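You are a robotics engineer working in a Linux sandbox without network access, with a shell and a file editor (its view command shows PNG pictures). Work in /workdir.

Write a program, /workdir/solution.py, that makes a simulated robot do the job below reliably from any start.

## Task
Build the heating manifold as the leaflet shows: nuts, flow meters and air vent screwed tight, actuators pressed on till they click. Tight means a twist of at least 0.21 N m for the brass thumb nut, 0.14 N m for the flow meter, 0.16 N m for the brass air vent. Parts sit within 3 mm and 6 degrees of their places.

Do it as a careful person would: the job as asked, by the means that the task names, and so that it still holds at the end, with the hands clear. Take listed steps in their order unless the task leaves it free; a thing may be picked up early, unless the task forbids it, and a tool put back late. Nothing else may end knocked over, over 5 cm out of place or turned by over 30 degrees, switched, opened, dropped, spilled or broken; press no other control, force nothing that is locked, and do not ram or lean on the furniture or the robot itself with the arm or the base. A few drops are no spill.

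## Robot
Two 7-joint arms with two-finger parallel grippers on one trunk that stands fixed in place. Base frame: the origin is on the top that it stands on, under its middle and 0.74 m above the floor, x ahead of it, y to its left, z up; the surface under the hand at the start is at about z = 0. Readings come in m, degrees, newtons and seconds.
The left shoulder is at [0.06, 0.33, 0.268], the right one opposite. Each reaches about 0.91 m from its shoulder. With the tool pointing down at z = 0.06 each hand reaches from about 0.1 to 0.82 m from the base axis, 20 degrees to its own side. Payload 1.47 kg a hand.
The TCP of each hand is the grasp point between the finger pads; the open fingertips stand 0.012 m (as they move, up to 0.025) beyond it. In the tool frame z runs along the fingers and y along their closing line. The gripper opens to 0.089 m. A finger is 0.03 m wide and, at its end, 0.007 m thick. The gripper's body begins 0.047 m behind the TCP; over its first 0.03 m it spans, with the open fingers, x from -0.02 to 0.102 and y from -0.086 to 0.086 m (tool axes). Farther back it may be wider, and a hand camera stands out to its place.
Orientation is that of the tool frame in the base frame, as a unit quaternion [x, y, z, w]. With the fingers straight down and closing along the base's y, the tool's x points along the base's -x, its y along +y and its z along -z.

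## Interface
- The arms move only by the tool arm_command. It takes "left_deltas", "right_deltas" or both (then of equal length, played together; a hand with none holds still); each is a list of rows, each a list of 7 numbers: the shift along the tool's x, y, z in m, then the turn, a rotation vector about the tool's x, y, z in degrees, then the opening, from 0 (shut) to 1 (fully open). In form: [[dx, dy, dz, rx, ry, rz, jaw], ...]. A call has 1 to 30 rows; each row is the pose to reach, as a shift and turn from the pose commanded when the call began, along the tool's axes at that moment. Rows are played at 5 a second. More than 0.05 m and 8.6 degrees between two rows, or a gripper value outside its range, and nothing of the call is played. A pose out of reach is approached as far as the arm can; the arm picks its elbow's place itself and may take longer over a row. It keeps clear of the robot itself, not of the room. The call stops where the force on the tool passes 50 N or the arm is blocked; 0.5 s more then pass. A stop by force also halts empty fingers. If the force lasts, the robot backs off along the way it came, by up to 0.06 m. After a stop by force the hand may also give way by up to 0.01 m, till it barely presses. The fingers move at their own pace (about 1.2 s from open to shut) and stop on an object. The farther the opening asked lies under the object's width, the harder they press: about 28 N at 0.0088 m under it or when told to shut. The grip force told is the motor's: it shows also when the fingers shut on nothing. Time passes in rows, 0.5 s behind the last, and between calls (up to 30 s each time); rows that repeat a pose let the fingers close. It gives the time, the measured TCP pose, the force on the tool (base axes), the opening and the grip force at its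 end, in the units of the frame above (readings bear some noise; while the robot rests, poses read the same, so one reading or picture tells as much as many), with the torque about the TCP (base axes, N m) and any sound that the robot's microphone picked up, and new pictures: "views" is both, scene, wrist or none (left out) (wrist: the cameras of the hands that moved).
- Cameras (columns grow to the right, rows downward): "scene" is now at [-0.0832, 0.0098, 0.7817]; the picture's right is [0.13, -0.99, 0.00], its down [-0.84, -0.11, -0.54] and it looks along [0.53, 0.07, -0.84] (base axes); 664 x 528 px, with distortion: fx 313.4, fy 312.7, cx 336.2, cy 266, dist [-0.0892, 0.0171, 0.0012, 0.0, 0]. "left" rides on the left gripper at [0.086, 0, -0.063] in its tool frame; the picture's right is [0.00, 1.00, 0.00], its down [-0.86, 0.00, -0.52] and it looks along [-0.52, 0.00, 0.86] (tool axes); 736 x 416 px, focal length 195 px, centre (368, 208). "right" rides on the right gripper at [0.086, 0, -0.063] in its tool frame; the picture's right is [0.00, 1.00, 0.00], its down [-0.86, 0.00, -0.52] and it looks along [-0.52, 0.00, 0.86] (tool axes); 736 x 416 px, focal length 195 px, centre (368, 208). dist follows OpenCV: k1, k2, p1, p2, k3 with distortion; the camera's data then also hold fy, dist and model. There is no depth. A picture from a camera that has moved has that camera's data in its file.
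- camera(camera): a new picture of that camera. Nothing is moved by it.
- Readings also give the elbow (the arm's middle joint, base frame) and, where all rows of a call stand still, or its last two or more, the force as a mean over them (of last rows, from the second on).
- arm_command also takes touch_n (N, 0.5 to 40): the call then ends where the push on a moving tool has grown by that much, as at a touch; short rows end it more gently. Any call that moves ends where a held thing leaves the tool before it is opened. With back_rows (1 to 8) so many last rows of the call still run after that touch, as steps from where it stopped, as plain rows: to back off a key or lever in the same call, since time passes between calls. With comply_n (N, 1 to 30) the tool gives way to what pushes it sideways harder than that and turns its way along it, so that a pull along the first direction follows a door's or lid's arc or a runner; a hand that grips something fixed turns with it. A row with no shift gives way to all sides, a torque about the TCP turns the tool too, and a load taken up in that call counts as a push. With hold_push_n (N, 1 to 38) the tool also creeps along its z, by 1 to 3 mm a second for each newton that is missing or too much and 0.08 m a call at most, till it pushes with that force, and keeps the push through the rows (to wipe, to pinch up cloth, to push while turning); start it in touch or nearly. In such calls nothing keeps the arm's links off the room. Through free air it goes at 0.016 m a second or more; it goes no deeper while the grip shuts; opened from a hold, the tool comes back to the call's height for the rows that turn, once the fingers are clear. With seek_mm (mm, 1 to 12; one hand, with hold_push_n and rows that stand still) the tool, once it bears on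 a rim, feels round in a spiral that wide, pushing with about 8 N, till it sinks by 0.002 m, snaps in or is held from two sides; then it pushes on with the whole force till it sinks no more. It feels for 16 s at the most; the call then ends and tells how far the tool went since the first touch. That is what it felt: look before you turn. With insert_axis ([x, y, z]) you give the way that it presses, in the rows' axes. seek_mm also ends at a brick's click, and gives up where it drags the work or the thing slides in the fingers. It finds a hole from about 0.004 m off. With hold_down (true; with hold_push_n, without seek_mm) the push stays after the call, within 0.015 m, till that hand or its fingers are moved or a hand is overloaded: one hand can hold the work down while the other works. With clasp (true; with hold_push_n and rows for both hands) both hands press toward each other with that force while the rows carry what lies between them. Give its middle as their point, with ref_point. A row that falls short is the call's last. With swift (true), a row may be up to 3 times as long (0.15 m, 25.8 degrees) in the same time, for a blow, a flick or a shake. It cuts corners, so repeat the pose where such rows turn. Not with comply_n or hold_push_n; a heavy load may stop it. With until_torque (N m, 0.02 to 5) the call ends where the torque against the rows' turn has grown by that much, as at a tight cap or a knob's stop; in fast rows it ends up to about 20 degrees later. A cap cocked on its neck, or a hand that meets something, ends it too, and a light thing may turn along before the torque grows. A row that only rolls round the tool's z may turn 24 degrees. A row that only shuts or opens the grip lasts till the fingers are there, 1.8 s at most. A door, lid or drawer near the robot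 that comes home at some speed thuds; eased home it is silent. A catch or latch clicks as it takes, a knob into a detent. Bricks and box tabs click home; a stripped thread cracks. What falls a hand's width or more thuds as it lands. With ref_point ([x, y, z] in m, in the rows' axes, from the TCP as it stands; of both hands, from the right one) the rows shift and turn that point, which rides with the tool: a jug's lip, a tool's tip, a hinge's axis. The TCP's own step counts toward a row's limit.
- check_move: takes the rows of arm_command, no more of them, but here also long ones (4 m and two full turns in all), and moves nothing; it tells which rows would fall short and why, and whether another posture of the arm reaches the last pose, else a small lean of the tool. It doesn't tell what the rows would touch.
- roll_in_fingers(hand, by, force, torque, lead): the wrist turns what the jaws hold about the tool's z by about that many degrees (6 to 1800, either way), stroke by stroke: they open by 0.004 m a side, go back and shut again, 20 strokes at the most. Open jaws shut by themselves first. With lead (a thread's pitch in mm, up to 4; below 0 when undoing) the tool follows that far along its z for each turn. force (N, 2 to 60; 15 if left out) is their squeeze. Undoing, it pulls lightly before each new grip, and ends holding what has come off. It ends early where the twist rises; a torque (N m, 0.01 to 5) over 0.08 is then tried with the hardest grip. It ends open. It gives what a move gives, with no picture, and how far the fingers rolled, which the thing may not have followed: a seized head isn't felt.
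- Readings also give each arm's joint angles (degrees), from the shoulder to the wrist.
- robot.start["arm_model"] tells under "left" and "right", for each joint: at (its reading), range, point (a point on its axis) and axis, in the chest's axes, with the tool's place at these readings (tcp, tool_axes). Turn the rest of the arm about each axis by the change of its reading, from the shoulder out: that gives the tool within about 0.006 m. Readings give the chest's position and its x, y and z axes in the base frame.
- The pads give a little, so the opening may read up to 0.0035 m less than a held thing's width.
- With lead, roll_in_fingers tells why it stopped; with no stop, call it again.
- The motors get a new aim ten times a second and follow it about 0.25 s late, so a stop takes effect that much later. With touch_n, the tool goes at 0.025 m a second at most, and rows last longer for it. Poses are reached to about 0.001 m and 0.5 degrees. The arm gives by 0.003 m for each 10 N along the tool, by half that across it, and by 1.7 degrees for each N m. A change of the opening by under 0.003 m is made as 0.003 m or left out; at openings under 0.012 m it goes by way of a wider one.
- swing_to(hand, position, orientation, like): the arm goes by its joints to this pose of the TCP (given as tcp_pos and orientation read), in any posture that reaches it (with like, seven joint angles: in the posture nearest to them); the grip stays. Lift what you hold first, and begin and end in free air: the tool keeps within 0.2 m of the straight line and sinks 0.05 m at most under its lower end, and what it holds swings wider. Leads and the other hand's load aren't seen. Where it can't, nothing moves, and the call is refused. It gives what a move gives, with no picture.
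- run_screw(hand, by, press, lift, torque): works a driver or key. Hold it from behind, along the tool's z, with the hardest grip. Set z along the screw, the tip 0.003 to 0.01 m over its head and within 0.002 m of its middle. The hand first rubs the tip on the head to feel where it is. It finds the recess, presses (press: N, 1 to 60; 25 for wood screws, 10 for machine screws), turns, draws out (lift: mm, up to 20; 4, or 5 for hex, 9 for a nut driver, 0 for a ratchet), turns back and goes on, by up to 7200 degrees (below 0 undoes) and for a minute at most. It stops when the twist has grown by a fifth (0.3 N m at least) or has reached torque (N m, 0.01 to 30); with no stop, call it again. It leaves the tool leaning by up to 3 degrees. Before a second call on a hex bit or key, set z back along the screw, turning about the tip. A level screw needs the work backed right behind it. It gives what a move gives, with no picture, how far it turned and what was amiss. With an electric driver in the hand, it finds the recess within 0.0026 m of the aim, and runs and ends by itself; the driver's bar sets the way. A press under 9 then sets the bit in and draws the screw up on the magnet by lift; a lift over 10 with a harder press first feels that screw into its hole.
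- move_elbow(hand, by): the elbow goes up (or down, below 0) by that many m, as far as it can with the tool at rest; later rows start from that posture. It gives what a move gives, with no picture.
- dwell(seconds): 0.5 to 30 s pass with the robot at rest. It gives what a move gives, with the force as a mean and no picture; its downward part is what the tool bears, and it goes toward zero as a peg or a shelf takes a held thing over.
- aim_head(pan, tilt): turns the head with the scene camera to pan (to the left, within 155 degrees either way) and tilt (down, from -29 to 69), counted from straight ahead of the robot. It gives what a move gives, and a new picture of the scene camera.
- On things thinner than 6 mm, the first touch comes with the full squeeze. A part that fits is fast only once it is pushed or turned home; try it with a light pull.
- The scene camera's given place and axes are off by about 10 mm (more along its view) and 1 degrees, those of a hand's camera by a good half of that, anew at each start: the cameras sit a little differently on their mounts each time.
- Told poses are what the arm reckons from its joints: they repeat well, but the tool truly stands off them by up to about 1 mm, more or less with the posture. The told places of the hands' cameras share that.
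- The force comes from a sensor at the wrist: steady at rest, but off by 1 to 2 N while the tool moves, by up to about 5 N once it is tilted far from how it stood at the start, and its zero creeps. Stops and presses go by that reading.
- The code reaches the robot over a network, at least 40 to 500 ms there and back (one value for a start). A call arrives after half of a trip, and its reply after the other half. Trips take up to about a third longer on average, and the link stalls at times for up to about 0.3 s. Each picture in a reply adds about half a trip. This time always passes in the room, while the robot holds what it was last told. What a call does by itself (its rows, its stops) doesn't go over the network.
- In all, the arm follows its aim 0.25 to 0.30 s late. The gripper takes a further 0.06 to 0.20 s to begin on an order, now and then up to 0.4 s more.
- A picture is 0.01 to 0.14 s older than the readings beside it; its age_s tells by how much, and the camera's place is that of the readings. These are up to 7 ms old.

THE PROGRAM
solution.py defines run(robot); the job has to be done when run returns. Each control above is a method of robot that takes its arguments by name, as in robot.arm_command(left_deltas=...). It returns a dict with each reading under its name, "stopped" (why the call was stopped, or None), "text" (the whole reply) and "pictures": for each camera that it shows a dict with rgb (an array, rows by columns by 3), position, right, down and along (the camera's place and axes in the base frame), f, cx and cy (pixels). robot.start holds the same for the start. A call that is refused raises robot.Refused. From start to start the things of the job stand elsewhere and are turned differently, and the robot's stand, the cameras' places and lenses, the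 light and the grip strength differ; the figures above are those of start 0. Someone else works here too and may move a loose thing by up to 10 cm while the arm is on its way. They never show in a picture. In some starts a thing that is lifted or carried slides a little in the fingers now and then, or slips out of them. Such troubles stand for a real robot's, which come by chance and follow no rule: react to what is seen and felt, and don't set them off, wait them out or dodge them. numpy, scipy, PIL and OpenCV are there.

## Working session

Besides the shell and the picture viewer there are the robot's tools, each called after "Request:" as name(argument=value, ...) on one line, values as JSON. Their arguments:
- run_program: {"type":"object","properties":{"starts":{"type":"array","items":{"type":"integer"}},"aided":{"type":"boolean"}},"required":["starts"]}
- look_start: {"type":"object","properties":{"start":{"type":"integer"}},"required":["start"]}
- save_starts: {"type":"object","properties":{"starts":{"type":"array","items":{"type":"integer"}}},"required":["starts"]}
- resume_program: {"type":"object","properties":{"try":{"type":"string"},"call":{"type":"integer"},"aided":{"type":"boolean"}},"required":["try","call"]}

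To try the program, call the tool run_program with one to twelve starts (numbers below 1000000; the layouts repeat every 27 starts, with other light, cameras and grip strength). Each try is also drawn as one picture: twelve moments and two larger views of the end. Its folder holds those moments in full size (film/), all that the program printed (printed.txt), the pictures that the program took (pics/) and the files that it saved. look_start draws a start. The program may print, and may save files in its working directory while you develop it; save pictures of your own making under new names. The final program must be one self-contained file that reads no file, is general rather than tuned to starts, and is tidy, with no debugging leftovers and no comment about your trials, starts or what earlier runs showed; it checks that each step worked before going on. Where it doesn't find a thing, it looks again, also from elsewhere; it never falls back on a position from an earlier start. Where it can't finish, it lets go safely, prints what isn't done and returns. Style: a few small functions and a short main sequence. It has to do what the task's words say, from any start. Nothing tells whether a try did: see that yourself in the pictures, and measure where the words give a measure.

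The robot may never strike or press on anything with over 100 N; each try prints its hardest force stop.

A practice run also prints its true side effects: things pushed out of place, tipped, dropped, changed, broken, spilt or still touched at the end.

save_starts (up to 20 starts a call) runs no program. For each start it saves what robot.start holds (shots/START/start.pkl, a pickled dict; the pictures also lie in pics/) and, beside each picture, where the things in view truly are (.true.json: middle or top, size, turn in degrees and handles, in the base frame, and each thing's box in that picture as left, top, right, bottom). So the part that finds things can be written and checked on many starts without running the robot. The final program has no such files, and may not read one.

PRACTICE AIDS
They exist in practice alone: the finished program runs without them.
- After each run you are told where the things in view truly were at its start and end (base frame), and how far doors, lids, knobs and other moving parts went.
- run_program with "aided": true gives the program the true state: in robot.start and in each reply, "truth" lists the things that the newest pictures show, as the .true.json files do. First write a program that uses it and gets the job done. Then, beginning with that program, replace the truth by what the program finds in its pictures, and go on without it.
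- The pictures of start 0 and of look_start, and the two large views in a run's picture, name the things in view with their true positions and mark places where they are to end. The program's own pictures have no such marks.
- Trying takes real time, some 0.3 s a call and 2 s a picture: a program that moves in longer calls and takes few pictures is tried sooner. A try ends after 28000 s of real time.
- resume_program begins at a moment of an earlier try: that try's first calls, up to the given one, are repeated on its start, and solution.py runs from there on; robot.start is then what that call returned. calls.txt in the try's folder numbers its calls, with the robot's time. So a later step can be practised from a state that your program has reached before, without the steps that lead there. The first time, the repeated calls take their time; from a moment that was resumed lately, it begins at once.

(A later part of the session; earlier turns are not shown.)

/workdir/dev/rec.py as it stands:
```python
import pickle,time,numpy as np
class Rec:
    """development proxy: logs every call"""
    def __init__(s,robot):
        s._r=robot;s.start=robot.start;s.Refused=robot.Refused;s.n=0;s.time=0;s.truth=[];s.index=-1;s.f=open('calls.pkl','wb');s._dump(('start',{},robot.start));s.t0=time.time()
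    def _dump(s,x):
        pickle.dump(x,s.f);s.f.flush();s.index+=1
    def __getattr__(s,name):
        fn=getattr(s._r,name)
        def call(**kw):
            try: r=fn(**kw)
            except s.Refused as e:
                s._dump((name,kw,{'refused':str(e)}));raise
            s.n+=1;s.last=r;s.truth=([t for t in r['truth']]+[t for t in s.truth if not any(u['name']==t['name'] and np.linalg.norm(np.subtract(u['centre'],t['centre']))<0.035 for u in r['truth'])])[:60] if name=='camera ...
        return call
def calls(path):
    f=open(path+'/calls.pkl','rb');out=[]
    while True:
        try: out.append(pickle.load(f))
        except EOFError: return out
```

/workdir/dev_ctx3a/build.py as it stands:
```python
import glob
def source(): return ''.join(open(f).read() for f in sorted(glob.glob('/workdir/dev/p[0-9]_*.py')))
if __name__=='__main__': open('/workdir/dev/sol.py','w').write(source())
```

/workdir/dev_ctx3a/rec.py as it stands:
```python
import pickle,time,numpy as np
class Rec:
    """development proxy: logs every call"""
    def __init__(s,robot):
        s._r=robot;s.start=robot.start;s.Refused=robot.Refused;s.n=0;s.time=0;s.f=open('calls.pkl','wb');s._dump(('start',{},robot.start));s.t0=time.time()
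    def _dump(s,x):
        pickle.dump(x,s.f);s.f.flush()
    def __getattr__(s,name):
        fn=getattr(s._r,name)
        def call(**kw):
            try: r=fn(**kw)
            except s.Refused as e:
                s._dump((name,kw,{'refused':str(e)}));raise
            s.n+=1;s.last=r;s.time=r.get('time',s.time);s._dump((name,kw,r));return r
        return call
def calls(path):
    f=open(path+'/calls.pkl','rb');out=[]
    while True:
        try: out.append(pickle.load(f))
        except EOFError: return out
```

```bash
cd /workdir; ls; wc -l dev/*.py; cat tmp/mk.py; cat dev/harness.py
```

```text
dev
dev_ctx3a
pics
runs
shots
solution.py
start0
tmp
   50 dev/ba.py
   96 dev/base.py
    3 dev/build.py
   12 dev/data.py
   16 dev/geo.py
   54 dev/harness.py
   83 dev/p0_head.py
  279 dev/p1_shapes.py
  380 dev/p2_see.py
  191 dev/p3_arm.py
  238 dev/p4_plan.py
  227 dev/p5_work.py
  165 dev/p6_job.py
   20 dev/rec.py
   22 dev/sheet.py
    8 dev/up.py
   21 dev/view.py
 1865 total
"""mk.py [run step] [entry extra-file]: writes the dev wrapper solution.py"""
import sys
a=sys.argv[1:]
res=',resume=(%r,%r)'%(a[0],a[1]) if a and a[0]!='-' else ''
ex=',%r,open(%r).read()'%(a[2],'/workdir/'+a[3]) if len(a)>2 else ''
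open('/workdir/solution.py','w').write("import sys;sys.path.insert(0,'/workdir/dev')\nimport harness\ndef run(robot): harness.launch(robot%s%s)\n"%(ex,res))
"""development wrapper: runs the built source with call logging and notes"""
import sys,time,traceback,pickle,numpy as np
sys.path.insert(0,'/workdir/dev')
from rec import Rec
import build
NAMES={'red bar':'red flow bar','blue bar':'blue return bar','strap':'clamp strap','collar':'red lock collar','nut':'brass thumb nut','meter':'flow meter','vent':'brass air vent','actuator':'white actuator'}
def launch(robot,entry='run',extra='',resume=None):
    src=build.source()+extra;open('src.py','w').write(src)
    g={'__name__':'sol'};exec(compile(src,'src.py','exec'),g)
    robot=Rec(robot);f=open('notes.txt','w');rf=open('records.pkl','wb')
    def fmt(w):
        if isinstance(w,(np.ndarray,tuple)):
            try: a=np.ravel(w).astype(float);return str(np.round(a,2 if np.abs(a).max()<2 else 1).tolist()).replace(' ','')
            except Exception: pass
        return '%.3g'%w if isinstance(w,float) else str(w).replace('\n',' | ')
    def note(*words): f.write('[%d %.0fs] '%(robot.n,robot.time)+' '.join(map(fmt,words))+'\n');f.flush()
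    def seen(t):
        tilt=g['angle'](t.pose.axis,g['Z']);out='%s(%d,%d,%d|%d)'%(t.kind,*np.round(t.middle*1000),round(tilt))
        ts=[u for u in robot.truth if u['name']==NAMES.get(t.kind,t.kind) and np.linalg.norm(u['centre']-t.middle)<0.03]
        if ts:
            u=min(ts,key=lambda u:np.linalg.norm(u['centre']-t.middle));mid=(t.corners.min(0)+t.corners.max(0))/2 if False else t.middle
            out+='{%.1f,%.1f,%.1f|%d}'%(*((u['centre']-mid)*1000),round(u['tilt']-tilt))
        return out
    P=lambda q:(q.p,q.R);T=lambda ts:[(t.kind,*P(t.pose)) for t in ts]
    def snapshot(cell):
        b=cell.bench
        return dict(n=robot.n,model=robot.start['arm_model'],chest=robot.start['chest position'],origin=P(b.origin),base=P(b.base.pose),loose=T(b.loose),
            mounted={tuple(s):T([t])[0] for s,t in b.mounted.items()},busy=cell.arms.index(cell.busy),dropped=cell.dropped,done=[tuple(s) for s in DONE[0]],
            arms=[dict(mount=P(a.mount),opening=a.opening,width=a.width,held=a.held and (a.held.kind,*P(a.held.pose),a.held_width,a.fits)) for a in cell.arms])
    cur=[0];DONE=[[]];CELL=[None]
    def record(label,thing,arm):
        pickle.dump(dict(snapshot(CELL[0]),label=label,thing=T([thing])[0],side=arm.side,index=robot.index),rf);rf.flush()
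    def checkpoint(cell,k):
        if isinstance(k,int): cur[0]=k;note('=== step',k)
        pickle.dump(snapshot(cell),open('state_%d.pkl'%robot.n,'wb'))
    st=pickle.load(open('/workdir/runs/%s/state_%s.pkl'%resume,'rb')) if resume else None
    if st: robot.start=dict(robot.start,arm_model=st['model']);robot.start['chest position']=st['chest'];robot.n=st['n']
    def restore(cell,done):
        DONE[0]=done;CELL[0]=cell
        if not st: return False
        load(g,cell,st);done+=[g['Seat'](*s) for s in st['done']]
        return True
    g.update(checkpoint=checkpoint,restore=restore,note=note,seen=seen,record=record,ROBOT=robot)
    try: g[entry](robot)
    except Exception:
        note('EXC',traceback.format_exc());print(traceback.format_exc()[-200:])
    note('end real %.0f cpu %.0f'%(time.time()-robot.t0,time.process_time()))
def load(g,cell,st):
    Pose,Thing=g['Pose'],g['Thing'];b=cell.bench=g['Bench'](Pose(*st['origin']));b.base.pose=Pose(*st['base'])
    b.loose=[Thing(k,Pose(p,R)) for k,p,R in st['loose']];b.mounted={g['Seat'](*s):Thing(k,Pose(p,R)) for s,(k,p,R) in st['mounted'].items()}
    for a,d in zip(cell.arms,st['arms']):
        a.mount=Pose(*d['mount']);a.opening=d['opening'];h=d['held'];a.held,a.held_width,a.fits=(Thing(h[0],Pose(h[1],h[2])),h[3],h[4]) if h else (None,0,False)
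    if cell.arms: cell.busy=cell.arms[st['busy']]
    cell.dropped=st['dropped']
```

```bash
cd /workdir; cat dev/p0_head.py dev/p1_shapes.py
```

```text
"""Builds the heating manifold of the leaflet with two arms, guided by the hand cameras."""
import collections
import functools
import heapq
import itertools

import cv2
import numpy as np
from scipy.spatial.transform import Rotation

MM = 0.001
X, Y, Z = np.eye(3)
FULL_OPEN = 0.0888


class Trouble(Exception):
    """A step did not work out; whoever catches this looks again and tries anew."""


# ---------------------------------------------------------------- poses

def unit(v):
    return v / (np.linalg.norm(v, axis=-1, keepdims=True) + 1e-12)


def spin(axis, degrees):
    return cv2.Rodrigues(unit(np.asarray(axis, float)) * np.radians(degrees))[0]


def rotvec(R):
    return Rotation.from_matrix(R).as_rotvec()


def angle(a, b):
    return np.degrees(np.arccos(np.clip(unit(a) @ unit(b), -1, 1)))


def turn_onto(a, b):
    """The shortest turn that takes direction a to direction b."""
    axis = np.cross(a, b)
    if np.linalg.norm(axis) < 1e-9:
        axis = np.cross(a, X if abs(unit(a)[0]) < 0.9 else Y)
    return spin(axis, angle(a, b))


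class Pose:
    def __init__(self, p=(0, 0, 0), R=np.eye(3)):
        self.p, self.R = np.array(p, float), np.array(R, float)

    def __matmul__(self, other):
        return Pose(self.p + self.R @ other.p, self.R @ other.R)

    def __call__(self, points):
        return np.asarray(points) @ self.R.T + self.p

    def inv(self):
        return Pose(-self.R.T @ self.p, self.R.T)

    def local(self, points):
        return (np.asarray(points) - self.p) @ self.R

    def shifted(self, by):
        return Pose(self.p + by, self.R)

    def nudged(self, step):
        """Shifted by step[:3] and turned by the rotation vector step[3:], both in its own axes."""
        return self @ Pose(step[:3], cv2.Rodrigues(np.array(step[3:], float))[0])

    def back(self, by):
        return self.shifted(-by * self.axis)

    def step_to(self, other):
        return np.r_[self.local(other.p), rotvec(self.R.T @ other.R)]

    @property
    def axis(self):
        return self.R[:, 2]


def pointing_down(heading, lean=0.0):
    """Tool axes. At heading 0 the camera is on the robot's side; a lean above 0 lowers the camera."""
    return spin(Z, heading) @ spin(Y, -lean).T @ np.diag([-1.0, 1.0, -1.0])


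# ---------------------------------------------------------------- shapes (given in mm, kept in m)

class Round:
    """A piece turned about an upright axis; `bore` hollows it and `taper` is its radius at the top."""

    def __init__(self, look, bottom, top, radius, taper=None, bore=0.0, x=0.0, y=0.0):
        self.look, self.centre = look, np.array([x, y, 0]) * MM
        self.bottom, self.top, self.bore = bottom * MM, top * MM, bore * MM
        self.radii = np.array([radius, taper or radius]) * MM
        self.flat = top - bottom < 0.5

    def circle(self, radius, z, spacing):
        count = max(8, int(2 * np.pi * radius / spacing))
        a = np.arange(count) * 2 * np.pi / count
        out = np.stack([np.cos(a), np.sin(a), 0 * a], 1)
        return self.centre + out * radius + Z * z, out

    def creases(self, spacing):
        rims = [(self.radii[1], self.top)] + [(self.radii[0], self.bottom)] * (not self.flat)
        rims += [(self.bore, z) for _, z in rims if self.bore]
        return [(p, np.cross(Z, out)) for p, out in (self.circle(r, z, spacing) for r, z in rims)]

    def limbs(self, eye, spacing):
        if self.top - self.bottom < 4 * MM:
            return []
        count = max(2, int((self.top - self.bottom) / spacing))
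        share = (np.arange(count)[:, None] + 0.5) / count
        dx, dy = (eye - self.centre)[:2]
        half = np.arccos(min(1.0, self.radii[0] / (np.hypot(dx, dy) + 1e-9)))
        found = []
        for a in np.arctan2(dy, dx) + np.array([half, -half]):
            low, high = (np.array([r * np.cos(a), r * np.sin(a), z]) for r, z in zip(self.radii, (self.bottom, self.top)))
            found.append((self.centre + low + share * (high - low), np.tile(unit(high - low), (count, 1))))
        return found

    def skin(self, spacing):
        found = []
        count = int(np.ceil((self.top - self.bottom) / spacing)) * (not self.flat)
        for share in (np.arange(count) + 0.5) / max(count, 1):
            radius = self.radii @ [1 - share, share]
            p, out = self.circle(radius, self.bottom + share * (self.top - self.bottom), spacing)
            found.append((p, out, 2 * np.pi * radius * (self.top - self.bottom) / count / len(p)))
        for outer, z, way in [(self.radii[1], self.top, Z), (self.radii[0], self.bottom, -Z)][:2 - self.flat]:
            count = int(np.ceil((outer - self.bore) / spacing))
            for radius in self.bore + (np.arange(count) + 0.5) / count * (outer - self.bore):
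                p, out = self.circle(radius, z, spacing)
                found.append((p, 0 * out + way, 2 * np.pi * radius * (outer - self.bore) / count / len(p)))
        return found

    def span(self, start, way, radius):
        s = start[:, :2] - self.centre[:2]
        a, b = (way[:, :2] ** 2).sum(1) + 1e-18, (s * way[:, :2]).sum(1)
        root = np.sqrt(np.maximum(b * b - a * ((s * s).sum(1) - radius ** 2), 0))
        return (-b - root) / a, (-b + root) / a

    def cuts(self, start, way, slack):
        """Which of the segments from start to start + way pass through this piece."""
        if self.flat:
            return np.zeros(len(start), bool)
        enter, leave = self.span(start, way, self.radii.min() - slack)
        t = (np.array([[self.bottom + slack], [self.top - slack]]) - start[:, 2]) / (way[:, 2] + 1e-12)
        enter, leave = np.maximum(np.maximum(enter, t.min(0)), 0), np.minimum(np.minimum(leave, t.max(0)), 1)
        if not self.bore:
            return enter < leave
        inner = self.span(start, way, self.bore + slack)
        return (enter < leave) & ((enter < inner[0]) | (leave > inner[1]))

    def distance(self, points):
        out = np.linalg.norm((points - self.centre)[..., :2], axis=-1) - self.radii.max()
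        over = np.abs(points[..., 2] - (self.top + self.bottom) / 2) - (self.top - self.bottom) / 2
        return np.hypot(np.maximum(out, 0), np.maximum(over, 0)) + np.minimum(np.maximum(out, over), 0)


class Block:
    """A box; one without thickness is a printed patch. Only sharp ones are fitted by their edges."""

    def __init__(self, look, xs, ys, zs, sharp=True):
        self.look, self.sharp = look, sharp
        self.low, self.high = np.sort([xs, ys, zs], axis=1).T * MM
        self.size = self.high - self.low

    def grid(self, axes, spacing):
        """Points spread along the given axes, at both ends of the others."""
        ticks = []
        for k in range(3):
            count = max(1, int(round(self.size[k] / spacing)))
            spread = self.low[k] + (np.arange(count) + 0.5) / count * self.size[k]
            ticks.append(spread if k in axes else np.unique([self.low[k], self.high[k]]))
        return np.stack(np.meshgrid(*ticks), -1).reshape(-1, 3)

    def creases(self, spacing):
        lines = [(self.grid([k], spacing), k) for k in range(3) if self.size[k] > 2.5 * MM and self.sharp]
        return [(p, 0 * p + np.eye(3)[k]) for p, k in lines]

    def limbs(self, eye, spacing):
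        return []

    def skin(self, spacing):
        found = []
        for k in range(3):
            across = [j for j in range(3) if j != k]
            if self.size[across].min() > 0:
                p = self.grid(across, spacing)
                side = np.sign(p[:, [k]] - (self.low + self.high)[k] / 2) if self.size[k] else np.sign(p[:, [k]])
                found.append((p, side * np.eye(3)[k], self.size[across].prod() * (1 + bool(self.size[k])) / len(p)))
        return found

    def cuts(self, start, way, slack):
        if self.size.min() <= 2 * slack:
            return np.zeros(len(start), bool)
        t = (np.array([self.low + slack, self.high - slack])[:, None] - start) / (way + 1e-12)
        return np.maximum(t.min(0).max(1), 0) < np.minimum(t.max(0).min(1), 1)

    def distance(self, points):
        out = np.abs(points - (self.low + self.high) / 2) - self.size / 2
        return np.linalg.norm(np.maximum(out, 0), axis=-1) + np.minimum(out.max(-1), 0)


class Shape:
    """Pieces in one frame; a later piece covers the skin of an earlier one."""

    def __init__(self, *pieces, spacing=3.0):
        self.pieces, self.spacing = pieces, spacing * MM
        self.creases = [line for piece in pieces for line in piece.creases(self.spacing)]
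        points, normals, areas, looks = [], [], [], []
        for k, piece in enumerate(pieces):
            for p, n, area in piece.skin(1.4 * self.spacing):
                bare = np.ones(len(p), bool)
                for j, other in enumerate(pieces):
                    if j != k:
                        bare &= other.distance(p + n * 0.3 * MM * (j < k)) > 0.1 * MM * (j > k)
                points.append(p[bare])
                normals.append(n[bare])
                areas += [area] * bare.sum()
                looks += [piece.look] * bare.sum()
        self.points, self.normals = np.vstack(points), np.vstack(normals)
        self.areas, self.looks = np.array(areas), np.array(looks)
        self.corners = np.vstack([self.points] + [p for p, _ in self.creases])
        self.middle = (self.corners.min(0) + self.corners.max(0)) / 2
        self.reach = np.linalg.norm(self.corners - self.middle, axis=1).max()

    def hides(self, points, eye, slack=0.3 * MM):
        return np.any([piece.cuts(points, eye - points, slack) for piece in self.pieces if piece.look != "clear"], 0)

    def distance(self, points):
        return np.min([piece.distance(points) for piece in self.pieces], 0)

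    def upper_side(self, pose):
        """The skin that shows from above in this pose: its points, their shares of it, and their looks."""
        shares = self.areas * (self.normals @ pose.R[2])
        shown = (shares > 0.3 * self.areas) & ~self.hides(self.points, pose.local(Z))
        return pose(self.points[shown]), shares[shown] / shares[shown].sum(), self.looks[shown]

    def outline(self, eye):
        """Points and directions of the edges that show from the eye."""
        lines = self.creases + [line for piece in self.pieces for line in piece.limbs(eye, self.spacing)]
        points, tangents = (np.vstack(part) for part in zip(*lines))
        shown = ~self.hides(points, eye)
        return points[shown], tangents[shown]


def bar_shape(colour):
    """Along x lies the bar, with the thermometer well at +x; z points up from its axis."""
    pieces = [Block("steel", (-142, 142), (-16, 16), (-12, 12)), Block("steel", (-142, 142), (-12, 12), (-16, 16)),
              Block("steel", (-142, 142), (-14.3, 14.3), (-14.3, 14.3), sharp=False),
              Round("brass", 16, 37, 9, bore=4, x=WELL), Round("brass", 16, 19, 14, x=VENT_PORT)]
    pieces.append(Round("brass", 19, 28, 6.5, x=VENT_PORT) if colour == "red" else Round("brass", 19, 25, 9, x=VENT_PORT))
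    for x in PORTS:
        pieces += [Round("brass", -38, -16, 10, x=x), Round("brass", 16, 19, 14, x=x)]
        pieces.append(Round("brass", 19, 31, 8, x=x) if colour == "red" else Round("brass", 19, 31, 12.5, x=x))
    for s in (-1, 1):
        pieces += [Block("brass", (142 * s, 155 * s), (-14, 14), (-12, 12), sharp=False),
                   Block(colour, (-70, 70), (16 * s, 16 * s), (-6, 6)),
                   Block(colour, (105 * s, 109 * s), (-13, 13), (16.3, 16.3))]
        pieces += [Block(colour, (105 * s, 109 * s), (y, y), (-12, 12)) for y in (-16.3, 16.3)]
    return Shape(*pieces, spacing=5)


def base_shape():
    """The origin is the middle of the plate's top."""
    pieces = [Block("plate", (-85, 85), (-150, 150), (-6, 0))]
    for s, colour in ((1, "red"), (-1, "blue")):
        pieces += [Block(colour, (69 * s, 81 * s), (-70, 70), (0.2, 0.2)), Block(colour, (7 * s, 21 * s), (-25, 25), (0.2, 0.2)),
                   Block("steel", (-71, 71), (78 * s, 98 * s), (0, 31), sharp=False), Round("steel", 31, 90, 3, y=STUD * s)]
        pieces += [Block("steel", (x, x + 6), (78 * s, 98 * s), (31, 50), sharp=False) for x in (-67.5, -28.5, 22.5, 61.5)]
    return Shape(*pieces, spacing=5)


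def thermometer_shape(colour):
    return Shape(Round("steel", 0, 21, 3.5), Round(colour, 21, 31, 18), Round("white", 31, 31, 15.2))


def fingertip(opening):
    """How far the fingertips stand beyond the TCP: they swing on 55 mm links."""
    return np.sqrt(0.055 ** 2 - (opening / 2 - 0.009) ** 2) - 0.030


@functools.cache
def hand_shape(width, opening):
    """The hand with its camera, and the room that its fingers sweep between the two openings."""
    tip, inner, outer = fingertip(width) / MM, width / 2 / MM, opening / 2 / MM
    pieces = [Block("white", (-34, 34), (-54, 54), (-100, -47)), Round("white", -240, -100, 45)]
    for s in (-1, 1):
        pieces += [Block("black", (-half, half), (s * inner, s * (outer + thick)), (tip - far, tip - near))
                   for half, thick, near, far in ((15, 7, 0, 14), (15, 12, 14, 42), (16, 22, 42, 56), (12, 36, 56, 66), (12, 50, 66, 85))]
    return Shape(*pieces, Block("clear", (34, 102), (-30, 30), (-90, -47)), spacing=6)


def fixtures_shape():
    """What is fixed to the bench around the base: rests for the bars, pegs for the thermometers, and a label."""
    rests = [Block("wood", (x - 8, x + 8), (y - 28, y + 28), (-6, 20)) for x in (-88, 88) for y in (244, 334)]
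    pegs = [Round("wood", -6, 20, 11, x=70, y=y) for y in (-292, -362)]
    return Shape(*rests, *pegs, Block("white", (265, 305), (-410, -245), (-7, -5)))


PORTS, WELL, VENT_PORT, STUD, BAR_OFFSET = (-50, 0, 50), 127, -127, 88, 45
MAT_TOP, PLATE_TOP = 0.009, 0.015
SHAPES = {
    "base": base_shape(),
    "fixtures": fixtures_shape(),
    "leaflet": Shape(Block("white", (0, 150), (-214, 214), (-10, 305)), spacing=8),
    "robot": Shape(Round("black", 0, 400, 32), Round("black", 0, 12, 55), *(Round("white", 0, top, radius, x=60, y=y)
                   for y in (-330, 330) for top, radius in ((12, 66), (330, 50))),
                   *(Block("white", (-40, 20), (y - 30, y + 30), (0, 70)) for y in (-330, 330)), spacing=8),
    "red bar": bar_shape("red"),
    "blue bar": bar_shape("blue"),
    "strap": Shape(Block("steel", (-66, 66), (-10, 10), (0, 10)), Block("steel", (-66, -62), (-10, 10), (-5, 0), False),
                   Block("steel", (62, 66), (-10, 10), (-5, 0), False), Round("black", 10, 10, 4)),
    "nut": Shape(Round("brass", 0, 5.5, 7), Round("brass", 5.5, 14, 14), Round("black", 14, 14, 2.5)),
    "meter": Shape(Round("brass", 0, 15, 12.5), Round("black", 15, 27, 9.5), Round("clear", 27, 62, 7)),
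    "collar": Shape(Round("red", 0, 13, 15.3, bore=9.8)),
    "vent": Shape(Round("brass", 0, 14, 11.5), Round("brass", 14, 47, 15), Round("black", 47, 56, 4.2)),
    "actuator": Shape(Round("grey", 0, 8.2, 17.8), Round("white", 8.2, 31, 21), Round("grey", 31, 34.2, 21), Round("white", 34.2, 45.5, 21),
                      Round("white", 45.5, 50, 21, 17), Round("blue", 50, 51, 9.2)),
    "red thermometer": thermometer_shape("red"),
    "blue thermometer": thermometer_shape("blue"),
}

PARTS = {"red bar": 1, "blue bar": 1, "strap": 2, "nut": 2, "meter": 3, "collar": 3, "vent": 1, "actuator": 3,
         "red thermometer": 1, "blue thermometer": 1}
ROUND = set(PARTS) - {"red bar", "blue bar", "strap"}

# The ways in which a thing can rest, each with the headings that look different.
UPRIGHT, AROUND, LEANING = (np.eye(3), [0]), range(0, 360, 20), 35
RESTS = {"base": [UPRIGHT], "strap": [(np.eye(3), range(0, 180, 6))],
         "nut": [UPRIGHT, (spin(Y, LEANING), AROUND[::2])], "collar": [UPRIGHT, (spin(Y, LEANING), AROUND[::2])],
         "meter": [UPRIGHT, (spin(Y, 97), AROUND)], "vent": [UPRIGHT, (spin(Y, 90), AROUND)],
         "actuator": [UPRIGHT, (spin(Y, 90), AROUND)]}
for colour in ("red", "blue"):
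    RESTS[colour + " bar"] = [(spin(X, roll), range(0, 360, 5)) for roll in (0, 90, -90)]
    RESTS[colour + " thermometer"] = [UPRIGHT, (spin(Y, 53), AROUND[::2]), (spin(Y, 180), [0])]

# Further ways in which a part may lie once it has been dropped.
UPSIDE_DOWN, ON_EDGE = (spin(Y, 180), [0]), (spin(Y, 90), AROUND[::2])
TUMBLED = {"nut": [UPSIDE_DOWN, ON_EDGE], "collar": [ON_EDGE], "actuator": [UPSIDE_DOWN],
           "strap": [(spin(X, roll), range(0, span, 6)) for roll, span in ((90, 360), (180, 180))]}


# ---------------------------------------------------------------- the leaflet

Seat = collections.namedtuple("Seat", "kind support x y z turn", defaults=[0])
LEAFLET = [
    [Seat("red bar", "base", 45, 0, 46, -90), Seat("blue bar", "base", -45, 0, 46, -90)],
    [Seat("strap", "base", 0, y, 62.5) for y in (STUD, -STUD)],
    [Seat("nut", "base", 0, y, 72.5) for y in (STUD, -STUD)],
    [Seat("meter", "red bar", x, 0, 20) for x in PORTS],
    [Seat("collar", "red bar", x, 0, 34.5) for x in PORTS],
    [Seat("vent", "red bar", VENT_PORT, 0, 20)],
    [Seat("actuator", "blue bar", x, 0, 20) for x in PORTS],
    [Seat(colour + " thermometer", colour + " bar", WELL, 0, 18) for colour in ("red", "blue")],
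]

# How a part goes on: the heights (mm) over its final place at which it meets the rim of its seat and at which it
# rests once it has slid on; for a thread, the pitch (mm) and the twist (N m) that counts as tight.
Joint = collections.namedtuple("Joint", "rim rest pitch tight", defaults=[0, 0, 0])
JOINTS = {"red bar": Joint(20), "blue bar": Joint(20), "strap": Joint(25.5), "nut": Joint(15.5, 5.5, 1.0, 0.21),
          "meter": Joint(10, 5, 1.5, 0.14), "collar": Joint(48), "vent": Joint(10, 5, 1.5, 0.16), "actuator": Joint(10, 2),
          "red thermometer": Joint(19), "blue thermometer": Joint(19)}
```

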